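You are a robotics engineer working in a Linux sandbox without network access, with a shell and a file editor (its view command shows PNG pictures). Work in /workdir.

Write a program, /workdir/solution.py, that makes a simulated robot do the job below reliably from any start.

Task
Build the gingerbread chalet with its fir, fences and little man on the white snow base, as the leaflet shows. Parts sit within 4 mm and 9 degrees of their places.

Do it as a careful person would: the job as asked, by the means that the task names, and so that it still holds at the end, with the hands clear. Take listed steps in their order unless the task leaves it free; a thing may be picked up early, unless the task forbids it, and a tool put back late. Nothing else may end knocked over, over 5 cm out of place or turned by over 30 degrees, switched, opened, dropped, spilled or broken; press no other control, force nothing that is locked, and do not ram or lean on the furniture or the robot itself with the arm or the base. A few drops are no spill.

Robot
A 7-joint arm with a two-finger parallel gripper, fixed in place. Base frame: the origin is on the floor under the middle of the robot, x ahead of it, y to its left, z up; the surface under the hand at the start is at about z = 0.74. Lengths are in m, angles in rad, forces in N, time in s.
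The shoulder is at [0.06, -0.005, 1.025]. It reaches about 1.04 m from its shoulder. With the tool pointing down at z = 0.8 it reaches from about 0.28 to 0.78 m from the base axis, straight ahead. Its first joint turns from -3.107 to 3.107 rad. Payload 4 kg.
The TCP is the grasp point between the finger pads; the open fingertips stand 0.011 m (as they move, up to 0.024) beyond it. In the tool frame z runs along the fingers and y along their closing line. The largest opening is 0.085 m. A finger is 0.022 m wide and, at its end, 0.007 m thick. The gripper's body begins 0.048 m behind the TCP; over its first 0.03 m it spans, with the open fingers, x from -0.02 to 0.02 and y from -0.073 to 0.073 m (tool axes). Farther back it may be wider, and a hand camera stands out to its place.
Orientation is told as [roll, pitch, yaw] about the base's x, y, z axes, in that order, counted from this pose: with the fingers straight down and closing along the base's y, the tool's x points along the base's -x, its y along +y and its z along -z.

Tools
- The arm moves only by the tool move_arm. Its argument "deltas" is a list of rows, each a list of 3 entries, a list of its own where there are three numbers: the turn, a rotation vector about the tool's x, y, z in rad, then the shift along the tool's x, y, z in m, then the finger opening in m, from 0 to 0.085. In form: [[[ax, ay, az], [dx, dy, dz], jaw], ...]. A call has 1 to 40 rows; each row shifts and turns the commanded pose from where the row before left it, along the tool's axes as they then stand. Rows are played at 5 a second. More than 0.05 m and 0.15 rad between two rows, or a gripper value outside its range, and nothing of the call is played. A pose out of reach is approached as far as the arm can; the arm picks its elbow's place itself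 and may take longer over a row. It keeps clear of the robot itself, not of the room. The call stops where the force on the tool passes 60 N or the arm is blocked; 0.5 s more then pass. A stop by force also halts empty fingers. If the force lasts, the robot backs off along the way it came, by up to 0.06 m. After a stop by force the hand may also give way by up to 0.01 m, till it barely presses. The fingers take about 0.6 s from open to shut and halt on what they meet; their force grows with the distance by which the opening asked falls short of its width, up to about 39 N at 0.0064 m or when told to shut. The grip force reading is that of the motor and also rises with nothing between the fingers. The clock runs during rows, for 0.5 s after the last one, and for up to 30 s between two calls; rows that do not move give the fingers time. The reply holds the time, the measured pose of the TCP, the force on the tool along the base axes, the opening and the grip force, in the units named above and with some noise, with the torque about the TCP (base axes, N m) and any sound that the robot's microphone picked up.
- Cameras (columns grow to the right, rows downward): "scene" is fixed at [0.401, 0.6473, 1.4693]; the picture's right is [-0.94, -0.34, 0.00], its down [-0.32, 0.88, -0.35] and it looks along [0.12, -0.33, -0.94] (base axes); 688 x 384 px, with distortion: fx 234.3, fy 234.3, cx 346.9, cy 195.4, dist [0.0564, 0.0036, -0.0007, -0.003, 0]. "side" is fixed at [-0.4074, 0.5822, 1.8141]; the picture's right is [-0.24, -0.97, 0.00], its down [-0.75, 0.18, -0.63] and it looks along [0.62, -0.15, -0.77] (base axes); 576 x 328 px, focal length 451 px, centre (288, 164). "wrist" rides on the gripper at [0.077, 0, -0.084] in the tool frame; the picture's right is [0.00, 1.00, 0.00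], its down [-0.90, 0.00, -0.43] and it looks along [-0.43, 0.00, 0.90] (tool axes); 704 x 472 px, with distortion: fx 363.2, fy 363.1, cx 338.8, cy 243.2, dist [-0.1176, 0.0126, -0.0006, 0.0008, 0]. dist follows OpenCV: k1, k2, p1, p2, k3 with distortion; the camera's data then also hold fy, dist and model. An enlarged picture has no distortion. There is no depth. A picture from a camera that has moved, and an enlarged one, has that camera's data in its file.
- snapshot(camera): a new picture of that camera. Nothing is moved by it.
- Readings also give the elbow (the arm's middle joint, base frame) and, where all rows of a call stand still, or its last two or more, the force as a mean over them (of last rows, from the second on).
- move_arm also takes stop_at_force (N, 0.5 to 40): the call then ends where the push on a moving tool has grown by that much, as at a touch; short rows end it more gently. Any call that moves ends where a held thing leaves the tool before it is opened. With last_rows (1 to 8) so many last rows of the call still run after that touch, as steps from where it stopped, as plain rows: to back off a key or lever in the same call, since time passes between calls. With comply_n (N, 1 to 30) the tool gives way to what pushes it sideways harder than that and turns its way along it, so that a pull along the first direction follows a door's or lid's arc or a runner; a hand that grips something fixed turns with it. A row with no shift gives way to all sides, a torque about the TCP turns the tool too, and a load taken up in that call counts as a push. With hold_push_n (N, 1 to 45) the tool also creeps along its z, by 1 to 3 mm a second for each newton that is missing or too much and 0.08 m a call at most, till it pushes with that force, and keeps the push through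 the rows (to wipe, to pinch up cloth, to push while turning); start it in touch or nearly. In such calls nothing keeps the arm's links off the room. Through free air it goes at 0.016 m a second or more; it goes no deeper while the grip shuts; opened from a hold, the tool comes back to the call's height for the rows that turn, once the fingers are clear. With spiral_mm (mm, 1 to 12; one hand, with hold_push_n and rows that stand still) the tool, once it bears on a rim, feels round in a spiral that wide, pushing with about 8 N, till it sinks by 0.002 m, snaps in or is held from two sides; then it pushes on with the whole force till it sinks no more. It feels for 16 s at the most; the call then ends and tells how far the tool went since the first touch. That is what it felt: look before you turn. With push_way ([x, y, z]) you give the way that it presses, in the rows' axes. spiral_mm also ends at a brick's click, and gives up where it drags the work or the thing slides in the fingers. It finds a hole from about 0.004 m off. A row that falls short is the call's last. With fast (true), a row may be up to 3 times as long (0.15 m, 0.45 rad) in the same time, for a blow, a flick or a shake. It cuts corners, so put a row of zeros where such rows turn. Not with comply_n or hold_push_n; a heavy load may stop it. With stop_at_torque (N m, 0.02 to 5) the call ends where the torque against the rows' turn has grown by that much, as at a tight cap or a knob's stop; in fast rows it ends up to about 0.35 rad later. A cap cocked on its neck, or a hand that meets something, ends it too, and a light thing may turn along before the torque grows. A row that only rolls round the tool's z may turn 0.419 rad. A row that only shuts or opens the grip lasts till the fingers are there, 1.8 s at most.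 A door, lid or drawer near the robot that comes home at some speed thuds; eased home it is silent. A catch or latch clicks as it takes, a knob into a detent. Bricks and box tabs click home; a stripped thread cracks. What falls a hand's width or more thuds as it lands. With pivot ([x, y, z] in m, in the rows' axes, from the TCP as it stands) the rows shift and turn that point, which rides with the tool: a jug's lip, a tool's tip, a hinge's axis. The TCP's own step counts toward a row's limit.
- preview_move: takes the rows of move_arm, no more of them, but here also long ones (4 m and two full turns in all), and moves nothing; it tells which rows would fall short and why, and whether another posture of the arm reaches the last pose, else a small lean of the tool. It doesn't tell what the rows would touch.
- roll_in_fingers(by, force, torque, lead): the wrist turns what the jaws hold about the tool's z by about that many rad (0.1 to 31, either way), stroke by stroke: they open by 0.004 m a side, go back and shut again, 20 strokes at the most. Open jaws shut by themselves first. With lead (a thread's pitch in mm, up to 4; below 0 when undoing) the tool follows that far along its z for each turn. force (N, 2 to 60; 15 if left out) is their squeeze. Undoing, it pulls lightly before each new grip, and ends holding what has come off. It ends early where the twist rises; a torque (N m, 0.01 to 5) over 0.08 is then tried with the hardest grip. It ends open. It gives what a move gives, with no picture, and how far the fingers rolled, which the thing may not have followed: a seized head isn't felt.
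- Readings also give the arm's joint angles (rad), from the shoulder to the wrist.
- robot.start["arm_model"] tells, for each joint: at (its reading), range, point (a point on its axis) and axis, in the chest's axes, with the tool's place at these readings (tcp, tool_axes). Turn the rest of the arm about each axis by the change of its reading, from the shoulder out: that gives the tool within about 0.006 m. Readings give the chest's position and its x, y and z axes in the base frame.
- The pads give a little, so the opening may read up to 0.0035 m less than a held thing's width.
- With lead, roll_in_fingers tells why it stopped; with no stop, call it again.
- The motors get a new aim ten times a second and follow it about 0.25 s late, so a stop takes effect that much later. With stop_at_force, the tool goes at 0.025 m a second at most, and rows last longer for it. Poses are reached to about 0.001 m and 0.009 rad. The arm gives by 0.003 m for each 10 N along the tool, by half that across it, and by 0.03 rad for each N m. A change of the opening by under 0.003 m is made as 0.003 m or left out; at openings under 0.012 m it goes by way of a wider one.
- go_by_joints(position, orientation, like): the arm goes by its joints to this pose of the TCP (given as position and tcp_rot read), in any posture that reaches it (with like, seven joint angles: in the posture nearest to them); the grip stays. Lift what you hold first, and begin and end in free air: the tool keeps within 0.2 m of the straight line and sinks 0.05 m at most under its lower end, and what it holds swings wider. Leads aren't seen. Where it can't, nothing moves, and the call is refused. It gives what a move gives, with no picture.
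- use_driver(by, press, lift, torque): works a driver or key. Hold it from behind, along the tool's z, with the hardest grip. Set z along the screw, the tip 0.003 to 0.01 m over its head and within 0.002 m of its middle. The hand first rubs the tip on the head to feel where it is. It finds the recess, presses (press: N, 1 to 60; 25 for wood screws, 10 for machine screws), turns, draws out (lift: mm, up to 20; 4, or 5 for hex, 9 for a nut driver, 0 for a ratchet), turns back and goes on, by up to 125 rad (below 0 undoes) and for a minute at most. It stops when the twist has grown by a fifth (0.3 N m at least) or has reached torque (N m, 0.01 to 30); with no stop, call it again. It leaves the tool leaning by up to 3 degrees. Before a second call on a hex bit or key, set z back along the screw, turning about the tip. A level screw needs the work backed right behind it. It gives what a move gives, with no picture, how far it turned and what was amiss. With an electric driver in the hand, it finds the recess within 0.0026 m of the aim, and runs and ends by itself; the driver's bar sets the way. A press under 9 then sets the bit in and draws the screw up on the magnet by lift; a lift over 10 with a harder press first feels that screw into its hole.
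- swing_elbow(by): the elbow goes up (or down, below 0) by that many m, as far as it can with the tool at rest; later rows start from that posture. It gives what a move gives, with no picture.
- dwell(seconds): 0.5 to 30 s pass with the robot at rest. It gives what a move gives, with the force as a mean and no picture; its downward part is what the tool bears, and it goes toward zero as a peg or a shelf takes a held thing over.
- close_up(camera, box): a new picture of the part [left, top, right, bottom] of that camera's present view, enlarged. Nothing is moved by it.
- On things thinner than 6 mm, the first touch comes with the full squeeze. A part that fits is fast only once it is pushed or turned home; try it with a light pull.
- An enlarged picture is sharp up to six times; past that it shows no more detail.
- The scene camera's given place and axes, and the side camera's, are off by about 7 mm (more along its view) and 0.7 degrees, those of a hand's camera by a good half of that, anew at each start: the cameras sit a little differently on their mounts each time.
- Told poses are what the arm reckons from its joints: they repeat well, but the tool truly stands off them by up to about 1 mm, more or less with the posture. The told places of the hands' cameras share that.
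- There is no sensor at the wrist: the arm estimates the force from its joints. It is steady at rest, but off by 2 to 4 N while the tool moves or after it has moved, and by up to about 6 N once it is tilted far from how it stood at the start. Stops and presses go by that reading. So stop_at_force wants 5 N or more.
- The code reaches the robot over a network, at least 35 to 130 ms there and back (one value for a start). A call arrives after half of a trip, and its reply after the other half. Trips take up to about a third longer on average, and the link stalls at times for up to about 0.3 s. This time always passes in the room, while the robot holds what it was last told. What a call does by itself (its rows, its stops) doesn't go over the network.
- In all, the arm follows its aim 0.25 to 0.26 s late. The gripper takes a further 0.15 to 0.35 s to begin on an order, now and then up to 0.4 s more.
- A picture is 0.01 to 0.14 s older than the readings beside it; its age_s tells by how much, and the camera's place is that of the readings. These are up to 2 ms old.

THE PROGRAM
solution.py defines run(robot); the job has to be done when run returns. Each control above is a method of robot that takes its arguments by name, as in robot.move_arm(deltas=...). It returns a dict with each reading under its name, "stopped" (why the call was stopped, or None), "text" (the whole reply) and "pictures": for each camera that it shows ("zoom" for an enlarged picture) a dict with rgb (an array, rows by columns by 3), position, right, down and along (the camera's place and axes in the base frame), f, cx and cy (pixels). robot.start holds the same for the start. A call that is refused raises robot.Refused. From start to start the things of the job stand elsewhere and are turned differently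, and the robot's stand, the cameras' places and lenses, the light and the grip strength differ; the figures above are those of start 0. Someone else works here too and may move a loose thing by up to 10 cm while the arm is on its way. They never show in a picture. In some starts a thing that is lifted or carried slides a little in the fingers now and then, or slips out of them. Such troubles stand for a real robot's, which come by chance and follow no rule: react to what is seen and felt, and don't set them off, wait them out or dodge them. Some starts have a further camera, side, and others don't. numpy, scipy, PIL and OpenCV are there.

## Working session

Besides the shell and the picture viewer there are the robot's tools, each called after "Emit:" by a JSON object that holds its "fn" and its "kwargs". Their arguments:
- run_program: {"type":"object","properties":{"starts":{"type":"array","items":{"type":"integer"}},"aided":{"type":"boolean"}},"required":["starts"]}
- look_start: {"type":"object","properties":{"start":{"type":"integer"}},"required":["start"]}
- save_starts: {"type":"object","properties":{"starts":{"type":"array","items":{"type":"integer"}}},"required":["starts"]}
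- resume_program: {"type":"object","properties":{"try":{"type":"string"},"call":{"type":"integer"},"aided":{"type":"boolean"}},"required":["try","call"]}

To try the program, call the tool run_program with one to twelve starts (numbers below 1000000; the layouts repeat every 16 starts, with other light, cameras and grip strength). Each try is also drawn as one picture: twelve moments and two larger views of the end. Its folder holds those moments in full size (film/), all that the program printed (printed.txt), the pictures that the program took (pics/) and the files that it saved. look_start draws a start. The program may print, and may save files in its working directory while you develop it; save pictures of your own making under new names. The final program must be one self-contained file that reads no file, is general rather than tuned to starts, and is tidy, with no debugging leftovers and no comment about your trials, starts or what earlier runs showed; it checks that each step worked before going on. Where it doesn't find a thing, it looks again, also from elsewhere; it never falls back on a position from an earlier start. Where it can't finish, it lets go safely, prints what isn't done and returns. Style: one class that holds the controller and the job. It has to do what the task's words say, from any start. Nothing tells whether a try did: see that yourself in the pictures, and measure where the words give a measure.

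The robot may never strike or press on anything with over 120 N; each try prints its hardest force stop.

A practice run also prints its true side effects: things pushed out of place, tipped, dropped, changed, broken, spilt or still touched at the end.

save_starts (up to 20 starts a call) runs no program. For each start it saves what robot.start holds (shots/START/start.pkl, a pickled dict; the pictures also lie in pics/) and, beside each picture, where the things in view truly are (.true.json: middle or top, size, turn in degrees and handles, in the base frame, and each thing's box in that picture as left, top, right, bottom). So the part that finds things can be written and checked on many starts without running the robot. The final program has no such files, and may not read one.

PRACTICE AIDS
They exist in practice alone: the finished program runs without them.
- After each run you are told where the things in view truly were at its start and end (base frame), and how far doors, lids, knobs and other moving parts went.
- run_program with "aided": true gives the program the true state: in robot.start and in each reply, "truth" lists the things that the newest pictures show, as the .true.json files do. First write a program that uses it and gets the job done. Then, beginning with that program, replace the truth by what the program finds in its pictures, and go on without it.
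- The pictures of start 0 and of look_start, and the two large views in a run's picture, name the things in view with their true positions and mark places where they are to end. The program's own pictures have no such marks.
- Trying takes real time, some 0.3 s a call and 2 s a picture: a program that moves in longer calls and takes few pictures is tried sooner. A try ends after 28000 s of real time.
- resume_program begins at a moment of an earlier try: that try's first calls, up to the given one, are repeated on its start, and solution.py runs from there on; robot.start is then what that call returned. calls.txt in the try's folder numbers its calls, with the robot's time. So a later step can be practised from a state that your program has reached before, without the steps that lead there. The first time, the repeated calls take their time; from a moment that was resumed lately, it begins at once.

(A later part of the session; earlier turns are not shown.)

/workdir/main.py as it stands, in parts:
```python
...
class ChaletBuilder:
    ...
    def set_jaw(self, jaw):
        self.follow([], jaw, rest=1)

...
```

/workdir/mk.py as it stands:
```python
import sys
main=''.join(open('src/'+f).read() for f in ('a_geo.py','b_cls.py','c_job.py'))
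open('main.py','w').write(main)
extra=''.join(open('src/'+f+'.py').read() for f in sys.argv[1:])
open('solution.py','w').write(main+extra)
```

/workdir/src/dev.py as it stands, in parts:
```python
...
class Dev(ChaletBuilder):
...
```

```bash
cd /workdir; for r in 1 2 3; do echo "=== $r"; grep -E "mount|-> False|went_in False|FIND.*False|BRING.*False|TEXT|END|grasp False|mv c|Traceback" runs/026_start$r/log.txt | cut -c1-150; done
```

```text
=== 1
   55 mount [1.35 0.36 6.12][0 4 -6] base [582.0 332.0 778.7] balance [0.87 0.90 0.95]
  769  mv c450 False [581.5 383.6 967.4] err [6.0 38.7 -4.8][-267 198 -2119] F [0.4 -0.5 1.2] gap 85.1 0.1 {}
  791 BRING c456 candy False
 1112 END real 1139
=== 2
   59 mount [3.00 -0.01 7.00][0 1 -3] base [483.4 -95.7 777.9] balance [0.91 0.94 0.96]
  122  went_in False [2.71 0.06 -0.49][2 2 26]
  124 PUT -> False
  135  went_in False [-4.91 9.96 -0.12][-0 2 -53]
  206  went_in False [1.93 0.33 -0.43][1 6 23]
  208 PUT -> False
  220  went_in False [2.28 6.66 0.09][2 3 13]
  230  went_in False [-5.47 10.09 -0.29][9 0 -53]
  264 PICK -> False
  491 PICK -> False
  626  went_in False [0.97 3.73 1.08][11 6 22]
  680 TEXT stopped in row 1: the held thing left the tool; the commanded pose is now the measured one | None []
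  680  mv c425 False [562.2 202.1 816.2] err  F [-0.6 -0.3 -0.4] gap 77.7 2.2 {}
  698 TEXT stopped in row 1: the held thing left the tool; the commanded pose is now the measured one | None []
  698  mv c441 False [561.8 201.8 816.2] err  F [0.0 -0.2 0.1] gap 85.3 1.3 {}
  703 TEXT stopped in row 1: the held thing left the tool; the commanded pose is now the measured one | None []
  703  mv c445 False [562.1 201.8 816.1] err  F [0.2 0.3 0.5] gap 80.0 3.3 {}
  752 PICK -> False
  771 FIND c484 candy False 0.00 [0.00 0.00 0.00][0 0 0]
  771 BRING c484 candy False
 1092 END real 1132
=== 3
   54 mount [0.05 -1.44 2.15][4 7 -6] base [536.4 367.6 778.8] balance [0.76 0.77 0.78]
  131 PICK -> False
  208  grasp False 9.6/2.9 10.0/1.0 10.0/0.8
  211 PICK -> False
  295  went_in False [-2.42 7.44 -0.21][-5 2 -27]
  305  went_in False [2.44 9.68 -0.48][-1 0 33]
  382  grasp False 9.6/2.8 10.0/1.4 10.0/1.3 10.0/0.8
  384 PICK -> False
  446  grasp False 9.6/2.5 10.0/1.2 10.0/1.0 10.0/0.9
  449 PICK -> False
  541  went_in False [1.18 10.47 -0.52][-3 -3 8]
  615  grasp False 10.0/0.8 10.0/0.7
  617 PICK -> False
  677  grasp False
  680 PICK -> False
  743  grasp False 10.0/1.4 10.0/1.1 10.0/0.6
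  745 PICK -> False
  989 PICK -> False
 1161 PICK -> False
 1222 BRING c853 candy False
 1530 END real 1575
```

```bash
cd /workdir && awk '$1>=715 && $1<=792' runs/026_start1/log.txt | cut -c1-150; echo; awk '$1>=740 && $1<=772' runs/026_start2/log.txt | cut -c1-150; python3 - <<'EOF'
import cv2,numpy as np
ims=[cv2.imread(f'/workdir/runs/026_start{k}/film.png')[600:,660:1260] for k in (1,2,3)]
cv2.imwrite('/workdir/v/a.jpg',np.hstack(ims))
EOF
```

```text
  727    TRUE new gingerbread roof [604 353 847] 46.0 45
  727 fit128 L[67] roof 0.92/102 [-0.00 -1.33 -0.73][-1 10 2]
  727   filled 0.46
  727 FIND c423 roof True 0.39 [-0.00 -1.33 -0.73][-1 10 2]
  727 BRING c423 roof True
  727 PICK c423 candy [0 23 0] [0.00 -1.00 0.00] [0.00 0.00 -1.00] cost 0.21 True real 748
  737 fit129 L[68] candy 0.72/72 [-0.18 -0.06 1.44][0 6 0]
  737   filled 0.52
  741  settle 0 [-0.4 -0.4 -0.8] [4 -0 -2] F [-0.7 0.0 0.8]
  742  grasp True 12.9/3.0
  744 PICK -> True
  744 PUT c432 candy True
  752    TRUE held off [-0.3 -0.8 -0.4] in tool [0.4 -0.3 23.2] 142.0 90
  752 fit130 L[69] candy* 0.43/54 [0.02 0.00 0.00][-0 -0 0]
  752 fit131 L[69] candy* 0.53/54 [0.00 0.02 0.10][-3 -0 0]
  752 fit132 L[69] candy* 0.70/54 [0.00 -1.19 0.29][-0 0 0]
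  752  watch [0.02 0.02 0.10][-3 -0 0] F [-1.0 0.5 0.9] 12.9/3.1
  752 fit133 L[69] base 0.97/451 [-0.62 -0.14 0.04][-0 -0 4]
  754    TRUE held off [0.7 -0.2 -0.6] in tool [0.4 0.7 22.6] 144.0 90
  754 fit134 L[70] candy* 0.63/53 [0.07 0.00 -0.00][0 1 0]
  754 fit135 L[70] candy* 0.58/53 [0.00 -0.23 0.02][1 0 0]
  754  watch [0.07 -0.23 0.02][1 1 0] F [-0.5 -0.2 1.0] 12.9/3.2
  754 fit136 L[70] base 0.95/420 [-0.14 0.20 -0.12][-0 0 1]
  756    TRUE held off [0.2 -0.1 -0.4] in tool [0.3 0.3 22.7] 142.0 90
  756 fit137 L[71] candy* 0.70/53 [0.04 0.00 -0.00][-0 2 0]
  756 fit138 L[71] candy* 0.51/53 [0.00 -0.04 -0.02][1 0 0]
  756  watch [0.04 -0.04 -0.02][1 2 0] F [-0.2 -0.4 0.5] 12.9/3.3
  756  went_in True [0.12 0.32 0.33][-2 2 -1]
  756 PUT -> True
  764    TRUE new candy stick [582 375 880] 136.0 90
  764 fit139 L[72] candy 0.43/71 [-1.13 -1.09 -0.42][-2 4 0]
  764   filled 0.91
  769  mv c450 False [581.5 383.6 967.4] err [6.0 38.7 -4.8][-267 198 -2119] F [0.4 -0.5 1.2] gap 85.1 0.1 {}
  791 fit140 L[72, 73] candy 0.61/109 [0.93 -3.98 0.34][1 6 -0]
  791   filled 0.97
  791 fit141 L[72, 73] candy 0.58/107 [0.94 -4.04 0.36][0 6 -0]
  791   filled 0.98
  791 FIND c456 candy True 1.03 [0.93 -3.98 0.34][1 6 -0]
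  791 BRING c456 candy False
  791 PICK c456 lower_fir [0 63 0] [0.00 -1.00 0.00] [1.00 0.00 -0.00] cost 0.14 True real 800

  740    TRUE new gingerbread roof [478 -127 847] -99.0 45
  740 fit169 L[83] roof 0.85/133 [0.18 -0.34 -0.52][-0 4 2]
  740   filled 0.65
  740 FIND c467 roof True 0.16 [0.18 -0.34 -0.52][-0 4 2]
  740 BRING c467 roof True
  740 PICK c467 candy [0 23 0] [0.00 -1.00 0.00] [0.00 0.00 -1.00] cost 0.20 True real 782
  752 fit170 L[84] candy 0.27/72 [0.72 0.00 0.00][-0 1 0]
  752 PICK -> False
  754 fit171 L[85] candy 0.20/72 [0.77 0.35 0.25][-5 2 -0]
  754   filled 0.51
  761 fit172 L[85, 86] candy 0.28/144 [0.73 -0.30 -0.41][1 1 -0]
  761   filled 0.49
  761 fit173 L[85, 86] candy 0.32/141 [0.61 0.45 5.54][48 2 0]
  761   filled 0.57
  771 fit174 L[85, 86, 87] candy 0.34/216 [0.79 -0.15 0.40][-1 2 -0]
  771   filled 0.52
  771 fit175 L[85, 86, 87] candy 0.40/216 [0.81 -0.25 6.62][-1 1 0]
  771   filled 0.49
  771 FIND c484 candy False 0.00 [0.00 0.00 0.00][0 0 0]
  771 BRING c484 candy False
  771 PICK c484 lower_fir [0 63 0] [0.00 -1.00 0.00] [1.00 0.00 -0.00] cost 0.07 True real 804
```

View /workdir/v/a.jpg

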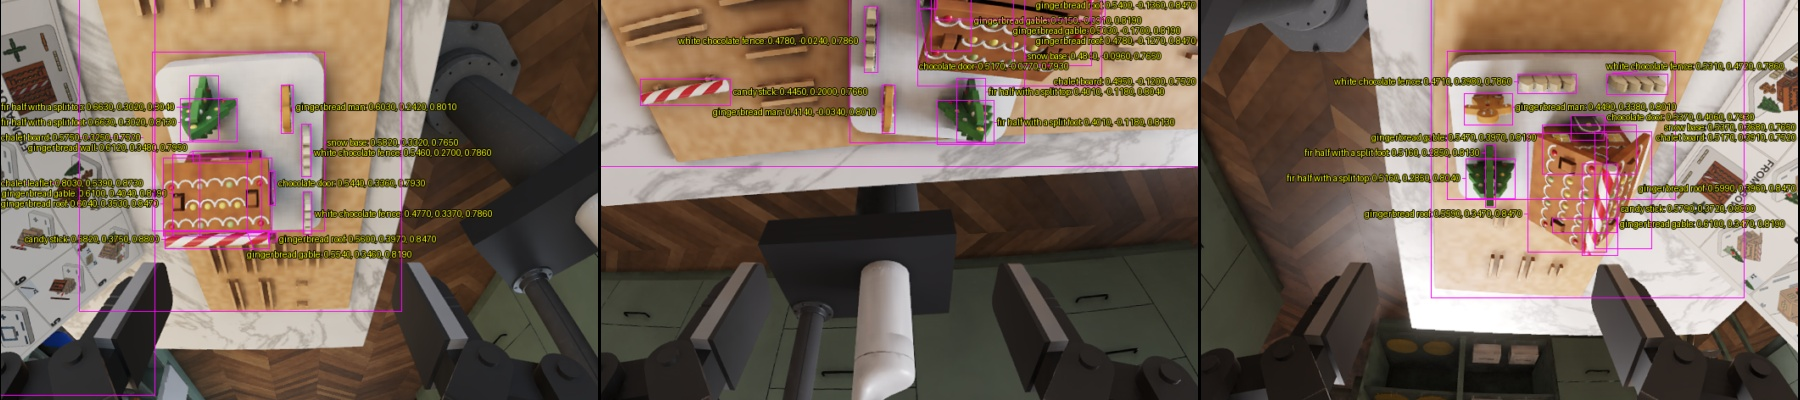

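```bash
cd /workdir && awk '$1>=131 && $1<=260' runs/026_start3/log.txt | cut -c1-150 | head -30; awk '$2>=158 && $2<=175' runs/026_start3/calls.txt | tr '\n' ';'; grep -h grasp runs/026_start[123]/log.txt | cut -c7-130
```

```text
  131 fit23 L[17] gable 0.43/152 [0.96 -0.02 -0.24][-3 2 -0]
  131 PICK -> False
  142 fit24 L[18] gable 0.87/146 [2.18 -0.43 -0.59][3 2 1]
  142   filled 0.84
  154 fit25 L[18, 19] gable 0.82/293 [2.10 -0.23 -0.47][3 2 1]
  154   filled 0.83
  154 fit26 L[18, 19] gable 0.82/293 [2.12 -0.23 -0.48][3 2 1]
  154   filled 0.81
  154 FIND c97 gable True 0.52 [2.10 -0.23 -0.47][3 2 1]
  154 PICK c97 gable [1 87 0] [-0.17 -0.98 0.00] [0.98 -0.17 0.00] cost 0.24 True real 132
  161 fit27 L[20] gable 0.42/154 [-0.00 0.00 -0.83][2 2 -0]
  164  settle 0 [-0.1 0.8 -0.7] [-4 -1 5] F [-0.2 -1.2 -0.9]
  208  grasp False 9.6/2.9 10.0/1.0 10.0/0.8
  211 PICK -> False
  222 fit28 L[21] gable 0.86/147 [0.68 -0.15 -0.40][-1 3 -3]
  222   filled 0.82
  222 FIND c151 gable True 0.24 [0.68 -0.15 -0.40][-1 3 -3]
  222 PICK c151 gable [1 87 0] [-0.17 -0.98 0.00] [0.98 -0.17 0.00] cost 0.24 True real 207
  234 fit29 L[22] gable 0.38/154 [-0.00 0.00 -0.28][-2 -0 -0]
  237  settle 0 [-0.1 -0.2 -0.5] [-0 0 2] F [-0.1 0.0 0.8]
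99 158.1 s move_arm;100 158.9 s go_by_joints;101 160.7 s move_arm;102 160.7 s close_up;103 161.6 s move_arm;104 164.3 s move_arm;105 165.5 s move_arm;106 166.6 s move_arm;107 167.8 s move_arm;108 169.1 s move_arm;109 170.2 s move_arm;110 171.3 s move_arm;111 172.5 s move_arm;112 173.4 s move_arm;113 174.7 s move_arm; grasp True 10.1/0.8 10.1/0.4 10.1/0.5 9.5/5.4
 grasp True 9.5/4.4
 grasp True 9.5/4.8
 grasp True 9.5/2.6 10.1/1.7 10.1/1.3 10.1/0.5 10.1/0.9 9.5/4.7
 grasp True 28.0/0.6 28.0/3.7
 grasp True 8.1/2.5 8.1/1.5 8.1/1.3 8.1/0.9 7.6/4.4
 grasp True 8.1/2.6 8.1/1.8 8.1/1.0 7.6/4.4
 grasp True 8.1/2.3 8.1/2.0 8.1/0.8 8.1/0.5 7.6/4.2
 grasp True 77.3/0.5 76.7/1.2 77.3/1.8 77.3/0.5 76.7/1.7 77.3/0.8 75.6/3.9
 grasp True 12.9/3.0
 grasp True 8.1/4.9
 grasp True 8.1/5.8
 grasp True 56.0/1.8 56.0/1.0 56.0/2.5
 grasp True 56.0/2.6
 grasp True 7.6/4.6
 grasp True 10.1/0.9 9.7/3.5
 grasp True 10.1/1.2 9.7/3.8
 grasp True 9.7/2.9 10.1/1.8 10.1/0.4 10.1/0.4 10.1/0.5 9.7/3.5
 grasp True 9.7/3.2
 grasp True 27.9/0.7 27.9/2.8
 grasp True 8.0/1.8 8.0/0.8 8.0/3.6
 grasp True 8.0/0.5 7.6/4.0
 grasp True 76.9/2.2 77.7/0.7 77.3/1.3 77.7/2.2 77.3/1.9 77.3/1.0 76.9/1.7 77.3/1.1 77.3/1.8 77.7/0.5 77.3/1.4 85.3/1.3 77.3
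 grasp True 8.0/4.2
 grasp True 8.0/3.9
 grasp True 56.1/1.3 56.1/1.9 56.1/1.7 56.1/2.1 56.1/1.0 56.1/2.2
 grasp True 56.1/1.9 56.1/1.9 56.1/0.6 56.1/1.9 56.1/2.5
 grasp True 8.0/1.0 8.0/0.4 7.6/3.3
 grasp True 9.6/3.7
 grasp False 9.6/2.9 10.0/1.0 10.0/0.8
 grasp True 10.0/0.6 9.6/4.0
 grasp False 9.6/2.8 10.0/1.4 10.0/1.3 10.0/0.8
 grasp False 9.6/2.5 10.0/1.2 10.0/1.0 10.0/0.9
 grasp True 10.0/0.5 10.0/0.5 9.6/3.7
 grasp False 10.0/0.8 10.0/0.7
 grasp False
 grasp False 10.0/1.4 10.0/1.1 10.0/0.6
 grasp True 10.0/0.6 10.0/1.9 9.6/3.9
 grasp True 28.1/0.7 28.1/2.4
 grasp True 8.1/0.5 7.8/3.6
 grasp True 8.1/3.6
 grasp True 77.0/1.4 75.9/3.7
 grasp True 12.9/1.1 12.9/2.6
 grasp True 8.1/3.5
 grasp True 8.1/4.1
 grasp True 55.9/1.4 55.9/0.6 55.9/2.8
 grasp True 55.9/1.6 55.9/2.1 55.9/2.3
 grasp True 7.8/3.5
```

```bash
cd /workdir && cat > src/exp2.py <<'EOF'

START = 3
def run(robot):
    c = Dev(robot); c.adrift = False; rng = np.random.default_rng(0)
    def series(name, n, opening, ask=9.2, pause=lambda: 0):
        seen = []
        for k in range(n):
            c.set_jaw(10 + opening()); g = c.gap; time.sleep(pause()); c.set_jaw(ask); seen.append(f'{g:.1f}>{c.squeeze:.1f}')
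        print(name, *seen, file=c.f, flush=True)
    series('fixed', 16, lambda: 5)
    series('sleep', 16, lambda: 5, pause=lambda: rng.uniform(0, .3))
    series('random', 30, lambda: rng.uniform(3.5, 9))
    for o in (3, 4, 4.5, 5.5, 6, 7, 8, 10): series(f'o{o}', 10, lambda: o)
    series('ask9.1', 20, lambda: rng.uniform(3.5, 9), 9.1)
EOF
python3 mk.py dev exp2
```

```text
(no output)
```

Emit:
{"fn": "resume_program", "kwargs": {"try": "026_start3", "call": 104}}

```text
start 3: the program ran to its end; ended at 523 s after 325 calls; force stops 0; side effects: chalet gable is still touched; picture: runs/027_start3/film.png
truly, at the start (base frame, m): snow base middle [0.537, 0.368, 0.765], turned -129.0 degrees; gingerbread gable middle [0.407, 0.563, 0.805], turned -46.0 degrees; gingerbread wall middle [0.328, 0.486, 0.781], turned -46.0 degrees; gingerbread roof middle [0.31, 0.635, 0.791], turned -46.0 degrees; white chocolate fence middle [0.697, 0.147, 0.772], turned -46.0 degrees; gingerbread gable middle [0.447, 0.601, 0.805], turned -46.0 degrees; gingerbread wall middle [0.368, 0.524, 0.781], turned -46.0 degrees; gingerbread roof middle [0.353, 0.677, 0.791], turned -46.0 degrees; white chocolate fence middle [0.736, 0.185, 0.772], turned -46.0 degrees; candy stick middle [0.259, 0.586, 0.766], turned -116.0 degrees; chocolate door middle [0.776, 0.223, 0.779], turned -46.0 degrees; fir half with a split top middle [0.675, 0.285, 0.79], turned -46.0 degrees; fir half with a split foot middle [0.714, 0.323, 0.799], turned -46.0 degrees; gingerbread man middle [0.613, 0.226, 0.787], turned -46.0 degrees
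truly, at the end (base frame, m): snow base middle [0.537, 0.368, 0.765], turned -129.0 degrees; gingerbread gable middle [0.61, 0.347, 0.819], turned -129.0 degrees; gingerbread wall middle [0.328, 0.486, 0.781], turned -46.0 degrees; gingerbread roof middle [0.31, 0.635, 0.791], turned -46.0 degrees; white chocolate fence middle [0.697, 0.147, 0.772], turned -46.0 degrees; gingerbread gable middle [0.448, 0.601, 0.806], turned -46.0 degrees; gingerbread wall middle [0.368, 0.524, 0.781], turned -46.0 degrees; gingerbread roof middle [0.353, 0.677, 0.791], turned -46.0 degrees; white chocolate fence middle [0.736, 0.185, 0.772], turned -46.0 degrees; candy stick middle [0.259, 0.586, 0.766], turned -128.0 degrees; chocolate door middle [0.776, 0.223, 0.779], turned -46.0 degrees; fir half with a split top middle [0.675, 0.285, 0.79], turned -46.0 degrees; fir half with a split foot middle [0.714, 0.324, 0.799], turned -46.0 degrees; gingerbread man middle [0.613, 0.226, 0.787], turned -46.0 degrees; chalet board middle [0.517, 0.391, 0.752], turned -46.0 degrees; chalet leaflet middle [0.714, 0.64, 0.873], turned -55.0 degrees
```

```bash
cd /workdir && cat runs/027_start3/log.txt | cut -c1-330
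```

```text
fixed 15.2>3.2 14.4>1.7 14.8>0.6 14.8>0.6 14.8>0.1 14.8>0.0 14.8>0.1 14.8>0.0 14.8>0.1 14.8>0.0 14.8>0.1 14.8>0.2 14.8>0.1 14.8>0.0 15.2>0.1 15.2>0.0
sleep 15.2>0.1 15.2>0.1 15.2>0.0 15.2>4.0 15.5>2.6 14.8>0.8 14.8>0.3 14.8>0.6 14.8>0.3 14.8>0.1 14.8>0.0 14.8>0.0 14.8>0.1 14.8>0.1 14.8>0.0 14.8>0.0
random 18.1>0.1 15.9>0.1 14.8>0.1 15.9>0.0 14.1>0.2 14.1>0.0 16.6>0.1 16.6>0.0 16.6>0.1 15.9>0.1 19.2>0.0 19.2>0.0 17.0>0.1 17.0>0.0 17.0>0.1 15.9>0.0 14.1>3.2 17.8>2.0 16.6>1.2 14.8>0.8 15.9>0.8 18.1>0.5 18.9>0.3 14.8>0.1 16.6>0.1 14.8>0.1 16.6>0.0 15.2>0.0 15.9>0.0 18.1>0.1
o3 13.3>0.0 13.3>0.1 13.3>4.0 13.7>2.2 12.9>0.9 12.9>0.5 12.9>0.4 12.9>0.0 12.9>0.0 13.3>0.0
o4 14.1>0.1 14.1>0.0 14.1>0.0 14.1>3.3 14.4>1.8 13.7>1.4 13.7>0.8 14.1>0.4 14.1>1.0 14.1>0.1
o4.5 14.8>0.0 14.8>0.0 14.8>0.2 14.8>0.0 14.8>0.0 15.2>0.1 15.2>0.1 14.1>0.0 14.1>0.0 14.1>3.9
o5.5 15.5>2.0 15.5>1.5 15.5>1.4 15.9>0.5 15.9>0.2 14.8>0.1 14.8>0.0 14.8>0.0 14.8>0.1 14.8>0.1
o6 15.9>0.0 15.9>0.1 15.9>0.0 15.9>0.2 15.9>0.2 15.9>0.1 15.9>0.0 15.9>0.1 15.9>0.0 15.9>0.0
o7 17.0>4.1 17.8>2.1 16.6>1.7 16.6>0.9 16.6>0.7 16.6>0.8 16.6>0.0 16.6>0.0 17.0>0.1 17.0>0.1
o8 18.1>0.0 18.1>0.1 18.1>0.0 18.1>0.0 18.1>0.2 18.1>0.2 18.1>0.0 18.1>0.1 18.1>0.1 18.1>0.1
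o10 20.0>0.2 20.0>0.1 20.0>0.1 20.0>0.0 20.0>0.1 20.0>0.1 20.0>0.1 20.0>0.1 20.0>0.0 20.0>0.1
ask9.1 15.2>4.1 16.3>2.3 13.7>1.3 17.8>0.4 18.1>0.3 14.8>0.1 18.1>0.2 14.1>0.1 14.8>0.1 14.1>4.3 16.3>2.0 17.8>1.7 14.8>0.5 14.1>0.8 15.9>0.6 14.8>0.1 14.1>0.0 16.6>0.1 14.8>0.0 16.6>0.1
```

```bash
cd /workdir; awk '$1>=84 && $1<=136' runs/026_start2/log.txt | grep -v -E "filled" | cut -c1-120 | sed 's/ F \[.*//' | head -60
```

```text
   84  settle 0 [-0.2 -0.2 -0.3] [-0 2 2]
   98  grasp True 10.1/0.9 9.7/3.5
   99 PICK -> True
   99 PUT c70 gable True
  111    TRUE held off [0.8 0.2 -0.1] in tool [-0.5 0.1 33.3] 171.0 0
  111 fit10 L[11] gable* 0.55/106 [-0.00 0.00 0.11][1 3 0]
  111 fit11 L[11] gable* 0.45/99 [1.37 0.29 0.00][-0 0 15]
  111 fit12 L[11] gable* 0.59/113 [1.44 -0.65 -0.00][0 -0 2]
  111  watch [1.37 0.29 0.11][1 3 15]
  111 fit13 L[11] base 1.00/538 [-0.07 -0.09 -0.40][-0 -0 -0]
  113    TRUE held off [0.5 0.4 -0.7] in tool [-0.8 0.5 32.8] 171.0 1
  113 fit14 L[12] gable* 0.62/99 [0.00 -0.00 -0.07][0 2 0]
  113 fit15 L[12] gable* 0.69/97 [0.19 0.48 0.00][-0 0 4]
  113  watch [0.19 0.48 -0.07][0 2 4]
  113 fit16 L[12] base 0.98/510 [0.07 0.07 -0.07][-0 -0 0]
  113  THREAD c77 12.0
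  115  settle 0 [0.4 -0.5 0.0] [-0 1 -4]
  121    TRUE held off [0.1 -0.3 -0.4] in tool [-0.4 0.2 33.1] 171.0 1
  121 fit17 L[13] gable* 0.62/97 [0.00 0.00 -0.01][-0 3 0]
  121 fit18 L[13] gable* 0.69/95 [0.67 0.22 0.00][-0 0 7]
  121  watch [0.68 0.22 -0.01][-0 3 7]
  121  went_in True [1.06 8.66 -0.29][-0 6 8]
  121  THREAD -> True
  122    TRUE held off [0.9 0.1 -0.4] in tool [-1.4 0.3 32.4] 171.0 0
  122 fit19 L[14] gable* 0.65/90 [0.00 -0.00 -0.30][4 2 0]
  122 fit20 L[14] gable* 0.76/81 [3.23 -0.89 -0.00][0 -0 28]
  122  watch [3.23 -0.89 -0.30][4 2 28]
  122  went_in False [2.71 0.06 -0.49][2 2 26]
  124 PUT -> False
  124 PUT c83 gable True
  125    TRUE held off [-1.9 0.4 -0.3] in tool [-0.4 0.3 33.1] 171.0 3
  125 fit21 L[15] gable* 0.85/86 [-0.00 -0.00 -0.06][0 -1 -0]
  125 fit22 L[15] gable* 0.59/94 [-0.61 -0.31 0.00][-0 0 -13]
  125 fit23 L[15] gable* 0.75/103 [-3.29 0.61 0.00][-0 0 -38]
  125  watch [-0.61 -0.31 -0.06][0 -1 -13]
  125 fit24 L[15] base 0.98/521 [0.08 0.18 -0.12][-0 -0 0]
  127    TRUE held off [-1.4 0.4 -0.9] in tool [-0.9 0.9 33.4] 171.0 2
  127 fit25 L[16] gable* 0.85/94 [-0.00 0.00 0.04][-0 -0 -0]
  127 fit26 L[16] gable* 0.56/98 [-0.18 -0.18 0.00][-0 -0 -5]
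  127  watch [-0.18 -0.18 0.04][-0 -0 -5]
  127 fit27 L[16] base 0.97/490 [-0.05 -0.46 -0.01][-0 -0 -1]
  127  THREAD c87 12.0
  129  settle 0 [0.1 -0.4 0.2] [-1 3 -2]
  135    TRUE held off [-2.1 1.2 -0.2] in tool [-0.3 0.2 32.8] 171.0 4
  135 fit28 L[17] gable* 0.84/97 [-0.00 -0.00 0.06][0 -0 -0]
  135 fit29 L[17] gable* 0.87/123 [-4.48 0.87 -0.00][0 -0 -52]
  135  watch [-4.48 0.87 0.06][0 -0 -52]
  135  went_in False [-4.91 9.96 -0.12][-0 2 -53]
  136    TRUE held off [-0.6 -0.4 -0.1] in tool [-0.1 0.1 33.5] 171.0 4
  136 fit30 L[18] gable* 0.81/123 [0.00 0.00 -0.65][7 -2 -0]
  136 fit31 L[18] gable* 0.85/124 [0.05 0.00 -0.00][0 -0 -0]
  136  watch [0.05 0.00 -0.65][7 -2 -0]
  136 fit32 L[18] base 0.96/490 [0.15 0.25 0.08][-0 -0 -0]
```

```bash
cd /workdir; ls; wc -l src/*.py; cat src/a_geo.py
```

```text
a.txt
cal14.npy
cal14b.npy
cal_multi.pk
calib0.py
calib1.py
calib2.py
calib3.py
fing1.py
layouts.py
lib0.py
m1.py
m2.py
main.py
meas.py
mk.py
mont.py
off.py
pics
rect1.py
runs
shots
solution.py
src
src_bak3
start0
t1.py
t10.py
t11.py
t2.py
t3.py
t4.py
t5.py
t6.py
t7.py
t8.py
t9.py
tcol.py
tplan.py
truth.py
tspot.py
v
  363 src/a_geo.py
  467 src/b_cls.py
  361 src/c_job.py
  112 src/dev.py
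    7 src/exp1.py
   14 src/exp2.py
 1324 total
"""Builds the gingerbread chalet on the snow base.

Every thing is modelled as a prism. The prisms' outlines are fitted to the edges in the wrist
camera's pictures, and the same prisms keep the hand clear of what stands around.
Lengths are in mm, angles in rad, and poses are 4 x 4 matrices.
"""
from functools import lru_cache
from itertools import product
from types import SimpleNamespace as Record

import cv2
import numpy as np
from scipy.ndimage import gaussian_filter1d
from scipy.optimize import least_squares
from scipy.spatial.transform import Rotation


# ---------------------------------------------------------------------------------- geometry

def pose(at=(0, 0, 0), turn=(0, 0, 0)):
    """The pose with this origin and this rotation vector."""
    result = np.eye(4)
    result[:3, :3] = cv2.Rodrigues(np.array(turn, float))[0]
    result[:3, 3] = at
    return result


def frame(x, y, z, at=(0, 0, 0)):
    """The pose with these axes and this origin."""
    result = np.eye(4)
    result[:3] = np.column_stack([x, y, z, at])
    return result


def inverse(a):
    return frame(*a[:3, :3], at=-a[:3, 3] @ a[:3, :3])


def carry(a, points):
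    return np.asarray(points) @ a[:3, :3].T + a[:3, 3]


def shifted(a, by):
    return pose(by) @ a


def difference(a, b):
    """The shift and the turn that lead from pose a to pose b, in a's axes."""
    step = inverse(a) @ b
    return np.r_[step[:3, 3], Rotation.from_matrix(step[:3, :3]).as_rotvec()]


def between(a, b, share):
    step = difference(a, b) * share
    return a @ pose(step[:3], step[3:])


def unit(v):
    return v / (np.linalg.norm(v, axis=-1, keepdims=True) + 1e-12)


def dot(a, b):
    return (a * b).sum(-1)


def rectangle(width, height, x=0.0, y=0.0):
    return [(x + i * width / 2, y + j * height / 2) for i, j in ((-1, -1), (1, -1), (1, 1), (-1, 1))]


def arc(x, y, radius, first, last, count):
    angles = np.radians(np.linspace(first, last, count))
    return [(x + radius * np.cos(a), y + radius * np.sin(a)) for a in angles]


def mirrored(half):
    """A whole outline from its right half."""
    return list(half) + [(-x, y) for x, y in half[::-1] if x > 1e-6]


def prism(loops, low, high, bevel=0.0, spacing=2.0):
    """An outline in x and y (the first loop, less the others), drawn out along z.

    It holds samples of its edges, each with its direction and the normals of its two faces.
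    """
    loops = [np.array(loop, float) for loop in loops]
    starts, ends, samples = [], [], []
    for k, loop in enumerate(loops):
        depth = sum(cv2.pointPolygonTest(np.float32(other), tuple(loop[0]), False) > 0
                    for j, other in enumerate(loops) if j != k)
        if (cv2.contourArea(np.float32(loop), True) > 0) == bool(depth % 2):
            loop = loop[::-1]
        starts.append(loop)
        ends.append(np.roll(loop, -1, 0))
        sides = np.c_[ends[-1] - loop, np.zeros(len(loop))]
        normals = unit(np.cross(sides, (0, 0, 1)))
        for corner, side, normal, before in zip(loop, sides, normals, np.roll(normals, 1, 0)):
            edges = [((*corner, z), side, (0, 0, cap)) for z, cap in ((low, -1), (high, 1))]
            if np.cross(before, normal)[2] > 0:
                edges.append(((*corner, low), np.array([0, 0, high - low]), before))
            for start, along, other in edges:
                count = max(1, round(np.linalg.norm(along) / spacing))
                share = (np.arange(count)[:, None] + 0.5) / count
                facts = np.r_[unit(along), normal, other, k > 0 and other[2] == 1]
                samples.append(np.c_[start + share * along, np.tile(facts, (count, 1))])
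    starts, samples = np.vstack(starts), np.vstack(samples)
    corners = np.vstack([np.c_[starts, np.full(len(starts), z)] for z in (low, high)])
    return Record(loops=loops, starts=starts, sides=np.vstack(ends) - starts, bevel=bevel, corners=corners,
                  low=corners.min(0), high=corners.max(0), middle=(corners.min(0) + corners.max(0)) / 2,
                  points=samples[:, :3], along=samples[:, 3:6], faces=(samples[:, 6:9], samples[:, 9:12]),
                  hole_rim=samples[:, 12] > 0, cloud=np.vstack([samples[:, :3], corners]))


def covers(shape, points):
    """Which of the points lie within the prism's outline."""
    offset = points[:, None, :2] - shape.starts
    crossing = (offset[..., 1] < 0) != (offset[..., 1] < shape.sides[:, 1])
    left = offset[..., 0] * shape.sides[:, 1] < offset[..., 1] * shape.sides[:, 0]
    return (crossing & (left == (shape.sides[:, 1] > 0))).sum(1) % 2 == 1


def nearest(shape, points, limit):
    """The least distance of the points from the prism (below 0 inside), up to the limit."""
    points = points[((points > shape.low - limit) & (points < shape.high + limit)).all(1)]
    if not len(points):
        return limit
    offset = points[:, None, :2] - shape.starts
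    share = np.clip(dot(offset, shape.sides) / dot(shape.sides, shape.sides), 0, 1)
    across = np.linalg.norm(offset - share[..., None] * shape.sides, axis=2).min(1)
    across[covers(shape, points)] *= -1
    along = np.maximum(shape.low[2] - points[:, 2], points[:, 2] - shape.high[2])
    outside = np.hypot(np.maximum(across, 0), np.maximum(along, 0))
    return min(limit, (outside + np.minimum(np.maximum(across, along), 0)).min())


def clearance(movers, others, limit=12.0):
    """The least distance between two groups of bodies, up to the limit."""
    for bodies, targets in ((movers, others), (others, movers)):
        cloud = np.vstack([carry(body.pose, body.shape.cloud) for body in bodies])
        corners = np.vstack([carry(body.pose, body.shape.corners) for body in targets])
        cloud = cloud[((cloud > corners.min(0) - limit) & (cloud < corners.max(0) + limit)).all(1)]
        for body in targets:
            limit = nearest(body.shape, carry(inverse(body.pose), cloud), limit)
            if limit <= 0:
                return limit
    return limit


def first_hits(bodies, eye, rays):
    """For each ray from the eye, the number of the first body that it meets (or -1), and how far off."""
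    which, distance = np.full(len(rays), -1), np.full(len(rays), np.inf)
    for k, body in enumerate(bodies):
        shape, origin = body.shape, carry(inverse(body.pose), eye)
        local = rays @ body.pose[:3, :3] + 1e-9
        bounds = np.stack([(shape.low - origin) / local, (shape.high - origin) / local])
        enter, leave = bounds.min(0), bounds.max(0)
        near = np.flatnonzero((enter.max(1) < leave.min(1)) & (leave.min(1) > 0))
        if not len(near):
            continue
        way, enter, leave = local[near], enter[near, 2], leave[near, 2]
        offset = shape.starts - origin[:2]
        slant = way[:, :1] * shape.sides[:, 1] - way[:, 1:2] * shape.sides[:, 0] + 1e-12
        far = (offset[:, 0] * shape.sides[:, 1] - offset[:, 1] * shape.sides[:, 0]) / slant
        share = (offset[:, 0] * way[:, 1:2] - offset[:, 1] * way[:, :1]) / slant
        met = (share >= 0) & (share <= 1) & (far > np.maximum(enter, 0)[:, None]) & (far < leave[:, None])
        far = np.where(met, far, np.inf).min(1)
        far = np.where((enter > 0) & covers(shape, origin + enter[:, None] * way), enter, far)
        nearer = far < distance[near]
        which[near[nearer]], distance[near[nearer]] = k, far[nearer]
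    return which, distance


def project(view, points):
    """Pixel coordinates of points in a camera's view."""
    local = carry(inverse(view.pose), points)
    flat = local[..., :2] / np.maximum(local[..., 2:], 1.0)
    radius = np.minimum(dot(flat, flat), 4.0)[..., None]
    return view.centre + view.focal * flat * (1 + view.bend[0] * radius + view.bend[1] * radius ** 2)


def in_picture(view, pixels, margin=1):
    return ((pixels >= margin) & (pixels <= view.size - 1 - margin)).all(-1)


def tint(rgb):
    """Colours as two ratios and a brightness; shade changes the ratios but little."""
    red, green, blue = np.log(np.maximum(rgb, 0) + 12.0).T
    return np.c_[red - green, green - blue, 0.25 * green]


def sample(image, pixels):
    return cv2.remap(image, pixels.astype(np.float32), None, cv2.INTER_LINEAR, borderMode=cv2.BORDER_REPLICATE)


# ----------------------------------------------------------------------------------- the kit
# A flat part's own axes: x across it, y up from the middle of its foot, z out of its front.
# The base's and the board's axes: z up from the middle of the top, the front towards -y.

UP = np.array([0.0, 0.0, 1.0])
UPRIGHT = pose(turn=(np.pi / 2, 0, 0))
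ABOUT_FACE = pose(turn=(0, np.pi, 0))
TABLE_HEIGHT, BOARD_THICKNESS, BASE_THICKNESS, SLOT_DEPTH, RAIL_HEIGHT = 740.0, 12.0, 26.0, 12.0, 8.0
GABLE_HEIGHT, ROOF_WIDTH, CANDY_RADIUS = 107.0, 78.0, 6.5

COLOURS = dict(ginger=(140, 78, 42), man=(172, 126, 66), board=(165, 135, 100), rail=(150, 116, 82),
               cream=(175, 152, 112), green=(72, 110, 55), chocolate=(65, 42, 32), candy=(180, 115, 115),
               snow=(183, 185, 189), slot=(30, 45, 65), marble=(172, 170, 168))
BLENDING = (("chocolate", "ginger"),)  # the glossy door mirrors the gable behind it

FIR_SIDE = [(15, 0), (15, 16), (30.6, 16), (19, 37), (25.5, 37), (14.1, 58), (19.6, 58)]
PICKETS = [corner for x in (21, 7) for corner in
           ((x + 5.4, 30.3), (x + 5.4, 35.8), (x, 41.3), (x - 5.4, 35.8), (x - 5.4, 30.3))]
OUTLINES = dict(
    gable=[mirrored([(45, 0), (45, 62), (30, 77), (35.3, 82), (36.8, 87), (29.3, 94), (24.6, 92.6),
                     (19.4, 87.6), (0, GABLE_HEIGHT)])],
    wall=[rectangle(68, 58, y=29)],
    door=[mirrored([(14, 0)] + arc(0, 40, 14, 0, 90, 7))],
    roof=[rectangle(116, ROOF_WIDTH, y=39), rectangle(13, 19, -40, 43), rectangle(13, 19, 40, 43)],
    lower_fir=[mirrored(FIR_SIDE + [(10.2, 76), (4.4, 76), (4.4, 43)])],
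    upper_fir=[mirrored([(4.4, 44), (4.4, 0)] + FIR_SIDE + [(0, 94)])],
    fence=[mirrored([(28, 0), (28, 30.3)] + PICKETS)],
    man=[mirrored([(15, 0), (15, 16), (17, 19), (9.6, 37.7), (10.3, 42.2), (21, 39.3), (24, 42.4), (23, 47)]
                  + arc(0, 60.5, 10.3, -56, 90, 7))],
)
SHAPES = {kind: prism(loops, -half, half, bevel=0.85) for kind, loops in OUTLINES.items()
          for half in [5 if kind in ("gable", "wall") else 4]}
SHAPES["candy"] = prism([arc(0, 0, CANDY_RADIUS, 0, 337.5, 16)], -55, 55, spacing=4)

CROSS = [(78 + x, 35 + y) for x, y in mirrored([(4.4, -15.4), (4.4, -4.4), (15.4, -4.4), (15.4, 4.4),
                                                (4.4, 4.4), (4.4, 15.4)])]
BASE_RIM = [corner for k, (x, y) in enumerate(((1, 1), (-1, 1), (-1, -1), (1, -1)))
            for corner in arc(100 * x, 70 * y, 20, 90 * k, 90 * k + 90, 5)]
BASE = prism([BASE_RIM, rectangle(90.8, 90.8, -30, 30), rectangle(69.2, 69.2, -30, 30), CROSS,
              rectangle(28.8, 8.8, -30, -23.5), rectangle(56.8, 8.8, -78, -70), rectangle(56.8, 8.8, 18, -70),
              rectangle(30.8, 8.8, 78, -50)], -BASE_THICKNESS, 0, bevel=1.0)
SLOT_FLOOR = prism([rectangle(220, 156)], -SLOT_DEPTH, -0.3, spacing=30)
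BOARD = prism([rectangle(780, 300)], -BOARD_THICKNESS, 0, bevel=1.0, spacing=8)
TABLE = prism([rectangle(3000, 3000)], TABLE_HEIGHT - 50, TABLE_HEIGHT, spacing=3000)
LEAFLET_ROOM = prism([[(152, -12), (700, -12), (700, 268), (264, 268)]], -400, 330, spacing=10)
SIDEWAYS = frame((0, 1, 0), (0, 0, 1), (1, 0, 0))


def in_slot(x, y, heading=0.0):
    return pose((x, y, -SLOT_DEPTH), (0, 0, heading)) @ UPRIGHT


def on_slope(heading):
    ridge = pose((-30, 30, GABLE_HEIGHT - SLOT_DEPTH), (0, 0, heading))
    return ridge @ pose(turn=(np.pi / 4, 0, 0)) @ pose((0, -ROOF_WIDTH - 1, 4))


ON_RIDGE = pose((-30, 30, GABLE_HEIGHT - SLOT_DEPTH + 11)) @ UPRIGHT

# The leaflet's steps: the kind of part, its colour, its stands on the board, its places on the base.
STEPS = (
    ("gable", "ginger", ((-200, 40), (-200, 95)), (in_slot(-30, 70), in_slot(-30, -10))),
    ("wall", "ginger", ((-200, -15), (-200, -70)), (in_slot(-70, 30, -np.pi / 2), in_slot(10, 30, np.pi / 2))),
    ("door", "chocolate", ((300, 70),), (in_slot(-30, -23.5),)),
    ("roof", "ginger", ((-320, 20), (-320, 80)), (on_slope(-np.pi / 2), on_slope(np.pi / 2))),
    ("candy", "candy", ((-320, -50),), (ON_RIDGE,)),
    ("lower_fir", "green", ((185, 40),), (in_slot(78, 35),)),
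    ("upper_fir", "green", ((185, 95),), (in_slot(78, 35, np.pi / 2),)),
    ("fence", "cream", ((300, -40), (300, 15)), (in_slot(-78, -70), in_slot(18, -70))),
    ("man", "man", ((185, -45),), (in_slot(78, -50),)),
)
TWO_FACED = ("gable", "wall", "candy", "lower_fir", "upper_fir")

# Grips by the faces: a cost, the spot (x, y) between the pads, how far past it the fingertips may reach.
FACE_GRIPS = dict(
    gable=((0, (0, 80), (18, 12)),),
    wall=((0, (0, 44), (16, 10)),),
    roof=((0, (0, 50), (10, 0)),),
    lower_fir=((0, (0, 54), (16, 10, 4)),),
    upper_fir=((0, (0, 84), (5, 3)), (0.3, (-18, 50), (12, 4)), (0.3, (18, 50), (12, 4))),
    fence=((0, (0, 30), (10, 7, 4)),),
    man=((0, (0, 48), (14, 8)),),
)
# Grips by the side edges: a cost, the spot (y, z), the width there, how far past it the fingertips may reach.
EDGE_GRIPS = dict(
    door=((0, (34, 4), 28, (10, 6, 3)), (0.2, (34, 7), 28, (10, 6, 3))),
    fence=((0.3, (29, 0), 56, (9, 6, 3)),),
)
BACK_OFF, HOVER, TAKING_ROOM, LEAVING_ROOM = 55.0, 20.0, 14.0, 9.0


def gate(height, corner=(0, 0, 0), tilt=0.0, lean=0.0, wall=1, faces=(1, -1), beside=0.0, room=1.2):
    """A tight spot on a part's way down, met at this height over its seat, and passed with one corner ahead.

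    The part is tilted in its plane and leant out of it, so that the corner dips in with some room; it is then
    drawn against the walls and set upright. The end wall lies outward of the corner (wall 1) or inward (-1).
    The part may lean towards the given faces, and is kept beside its line by the given distance.
    """
    return Record(height=height, corner=np.array(corner, float), tilt=tilt, lean=lean, wall=wall, faces=faces,
                  beside=beside, room=room)


def spot_at(seat, stance=np.eye(4), gates=(), risk=0.0, place=None):
    """Where a part can be: a seat (y leads out of it), the part's stance in the seat's axes, the gates on the way in."""
    return Record(seat=seat, stance=stance, gates=gates, risk=risk, place=place)


GATES = dict(
    gable=[gate(SLOT_DEPTH, (45, 0, 5), 0.04, 0.26)],
    wall=[gate(88), gate(72), gate(SLOT_DEPTH, (0, 0, 5), lean=0.26)],
    door=[gate(SLOT_DEPTH, (14, 0, 4), 0.12, 0.3, faces=(1,))],
    roof=[gate(11.5, beside=-1.2)],
    candy=[],
    lower_fir=[gate(SLOT_DEPTH, (15, 0, 4), 0.11, 0.3)],
    upper_fir=[gate(76, (4.4, 0, 0), 0.28, wall=-1, beside=3), gate(32, (0, 44, 4), lean=0.28),
               gate(SLOT_DEPTH, (15, 0, 0), 0.06)],
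    fence=[gate(SLOT_DEPTH, (28, 0, 4), 0.06, 0.3)],
    man=[gate(SLOT_DEPTH, (15, 0, 4), 0.11, 0.3)],
)


# ---------------------------------------------------------------------------------- the hand

TOOL_DOWN = np.diag([-1.0, 1.0, -1.0])
WIDEST, PAD_LENGTH, PAD_WIDTH = 85.0, 37.5, 22.0
LENGTHWISE = frame((1, 0, 0), (0, 0, 1), (0, -1, 0))
HAND_BODY = (
    (prism([mirrored([(20, -48), (40, -80), (40, -93)])], -20, 20, spacing=4), SIDEWAYS),
    (prism([arc(0, 0, 40, 0, 330, 12)], -250, -92, spacing=8), np.eye(4)),
    (prism([arc(0, 0, 52, 0, 315, 8)], -360, -250, spacing=12), np.eye(4)),
    (prism([[(35, -128), (35, -115), (62, -100), (58, -90), (88, -76), (100, -104)]], -15, 15, spacing=4),
     LENGTHWISE),
    (prism([rectangle(47, 100, x=58.5)], -172, -132, spacing=6), np.eye(4)),
    (prism([rectangle(23, 32, x=-43.5)], -126, -80, spacing=4), np.eye(4)),
)


def fingertip(gap):
    """How far the fingertips stand beyond the TCP at this opening."""
    return np.sqrt(57.1 ** 2 - (gap / 2 - 4.9) ** 2) - 32


def pad_corner(tilt):
    """How much lower than the middle of its tip a pad reaches when it is tilted in its plane."""
    return max(7.5 * abs(np.sin(tilt)), 11 * abs(np.sin(tilt)) - 3.5 * np.cos(tilt))


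@lru_cache(maxsize=None)
def finger_shapes(gap):
    """The pads, the fingers' backs and their linkages at this opening, with their poses in the tool's axes."""
    half, tip, shut = gap / 2, fingertip(gap), 1 - gap / WIDEST
    out, back = 62 - 7 * shut, -88 + 26 * shut
    pad = prism([mirrored([(7.5, tip), (11, tip - 3.5), (11, tip - PAD_LENGTH)])], half, half + 7)
    finger = prism([[(half + 7, tip - 6), (half + 13, tip - 10), (half + 14, tip - 38), (half + 7, tip - 38)]], -8, 8)
    linkage = prism([[(half + 1.5, tip - 39), (half + 14, tip - 37), (half + 30, tip - 43), (half + 34, tip - 52),
                      (out + 8, back), (out, back - 9), (8, -90), (8, -72)]], -20, 20, spacing=3)
    return [(shape, pose(turn=(0, 0, turn)) @ axes) for turn in (0, np.pi)
            for shape, axes in ((pad, LENGTHWISE), (finger, SIDEWAYS), (linkage, SIDEWAYS))]


def solid(shape, where, colour=None):
    return Record(shape=shape, pose=where, colour=colour)


def hand(tool, gap, whole=True):
    """The hand's bodies at this pose and opening; only the fingers and the palm unless whole."""
    shapes = finger_shapes(int(round(gap))) + list(HAND_BODY if whole else HAND_BODY[:1])
    return [solid(shape, tool @ where) for shape, where in shapes]
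```

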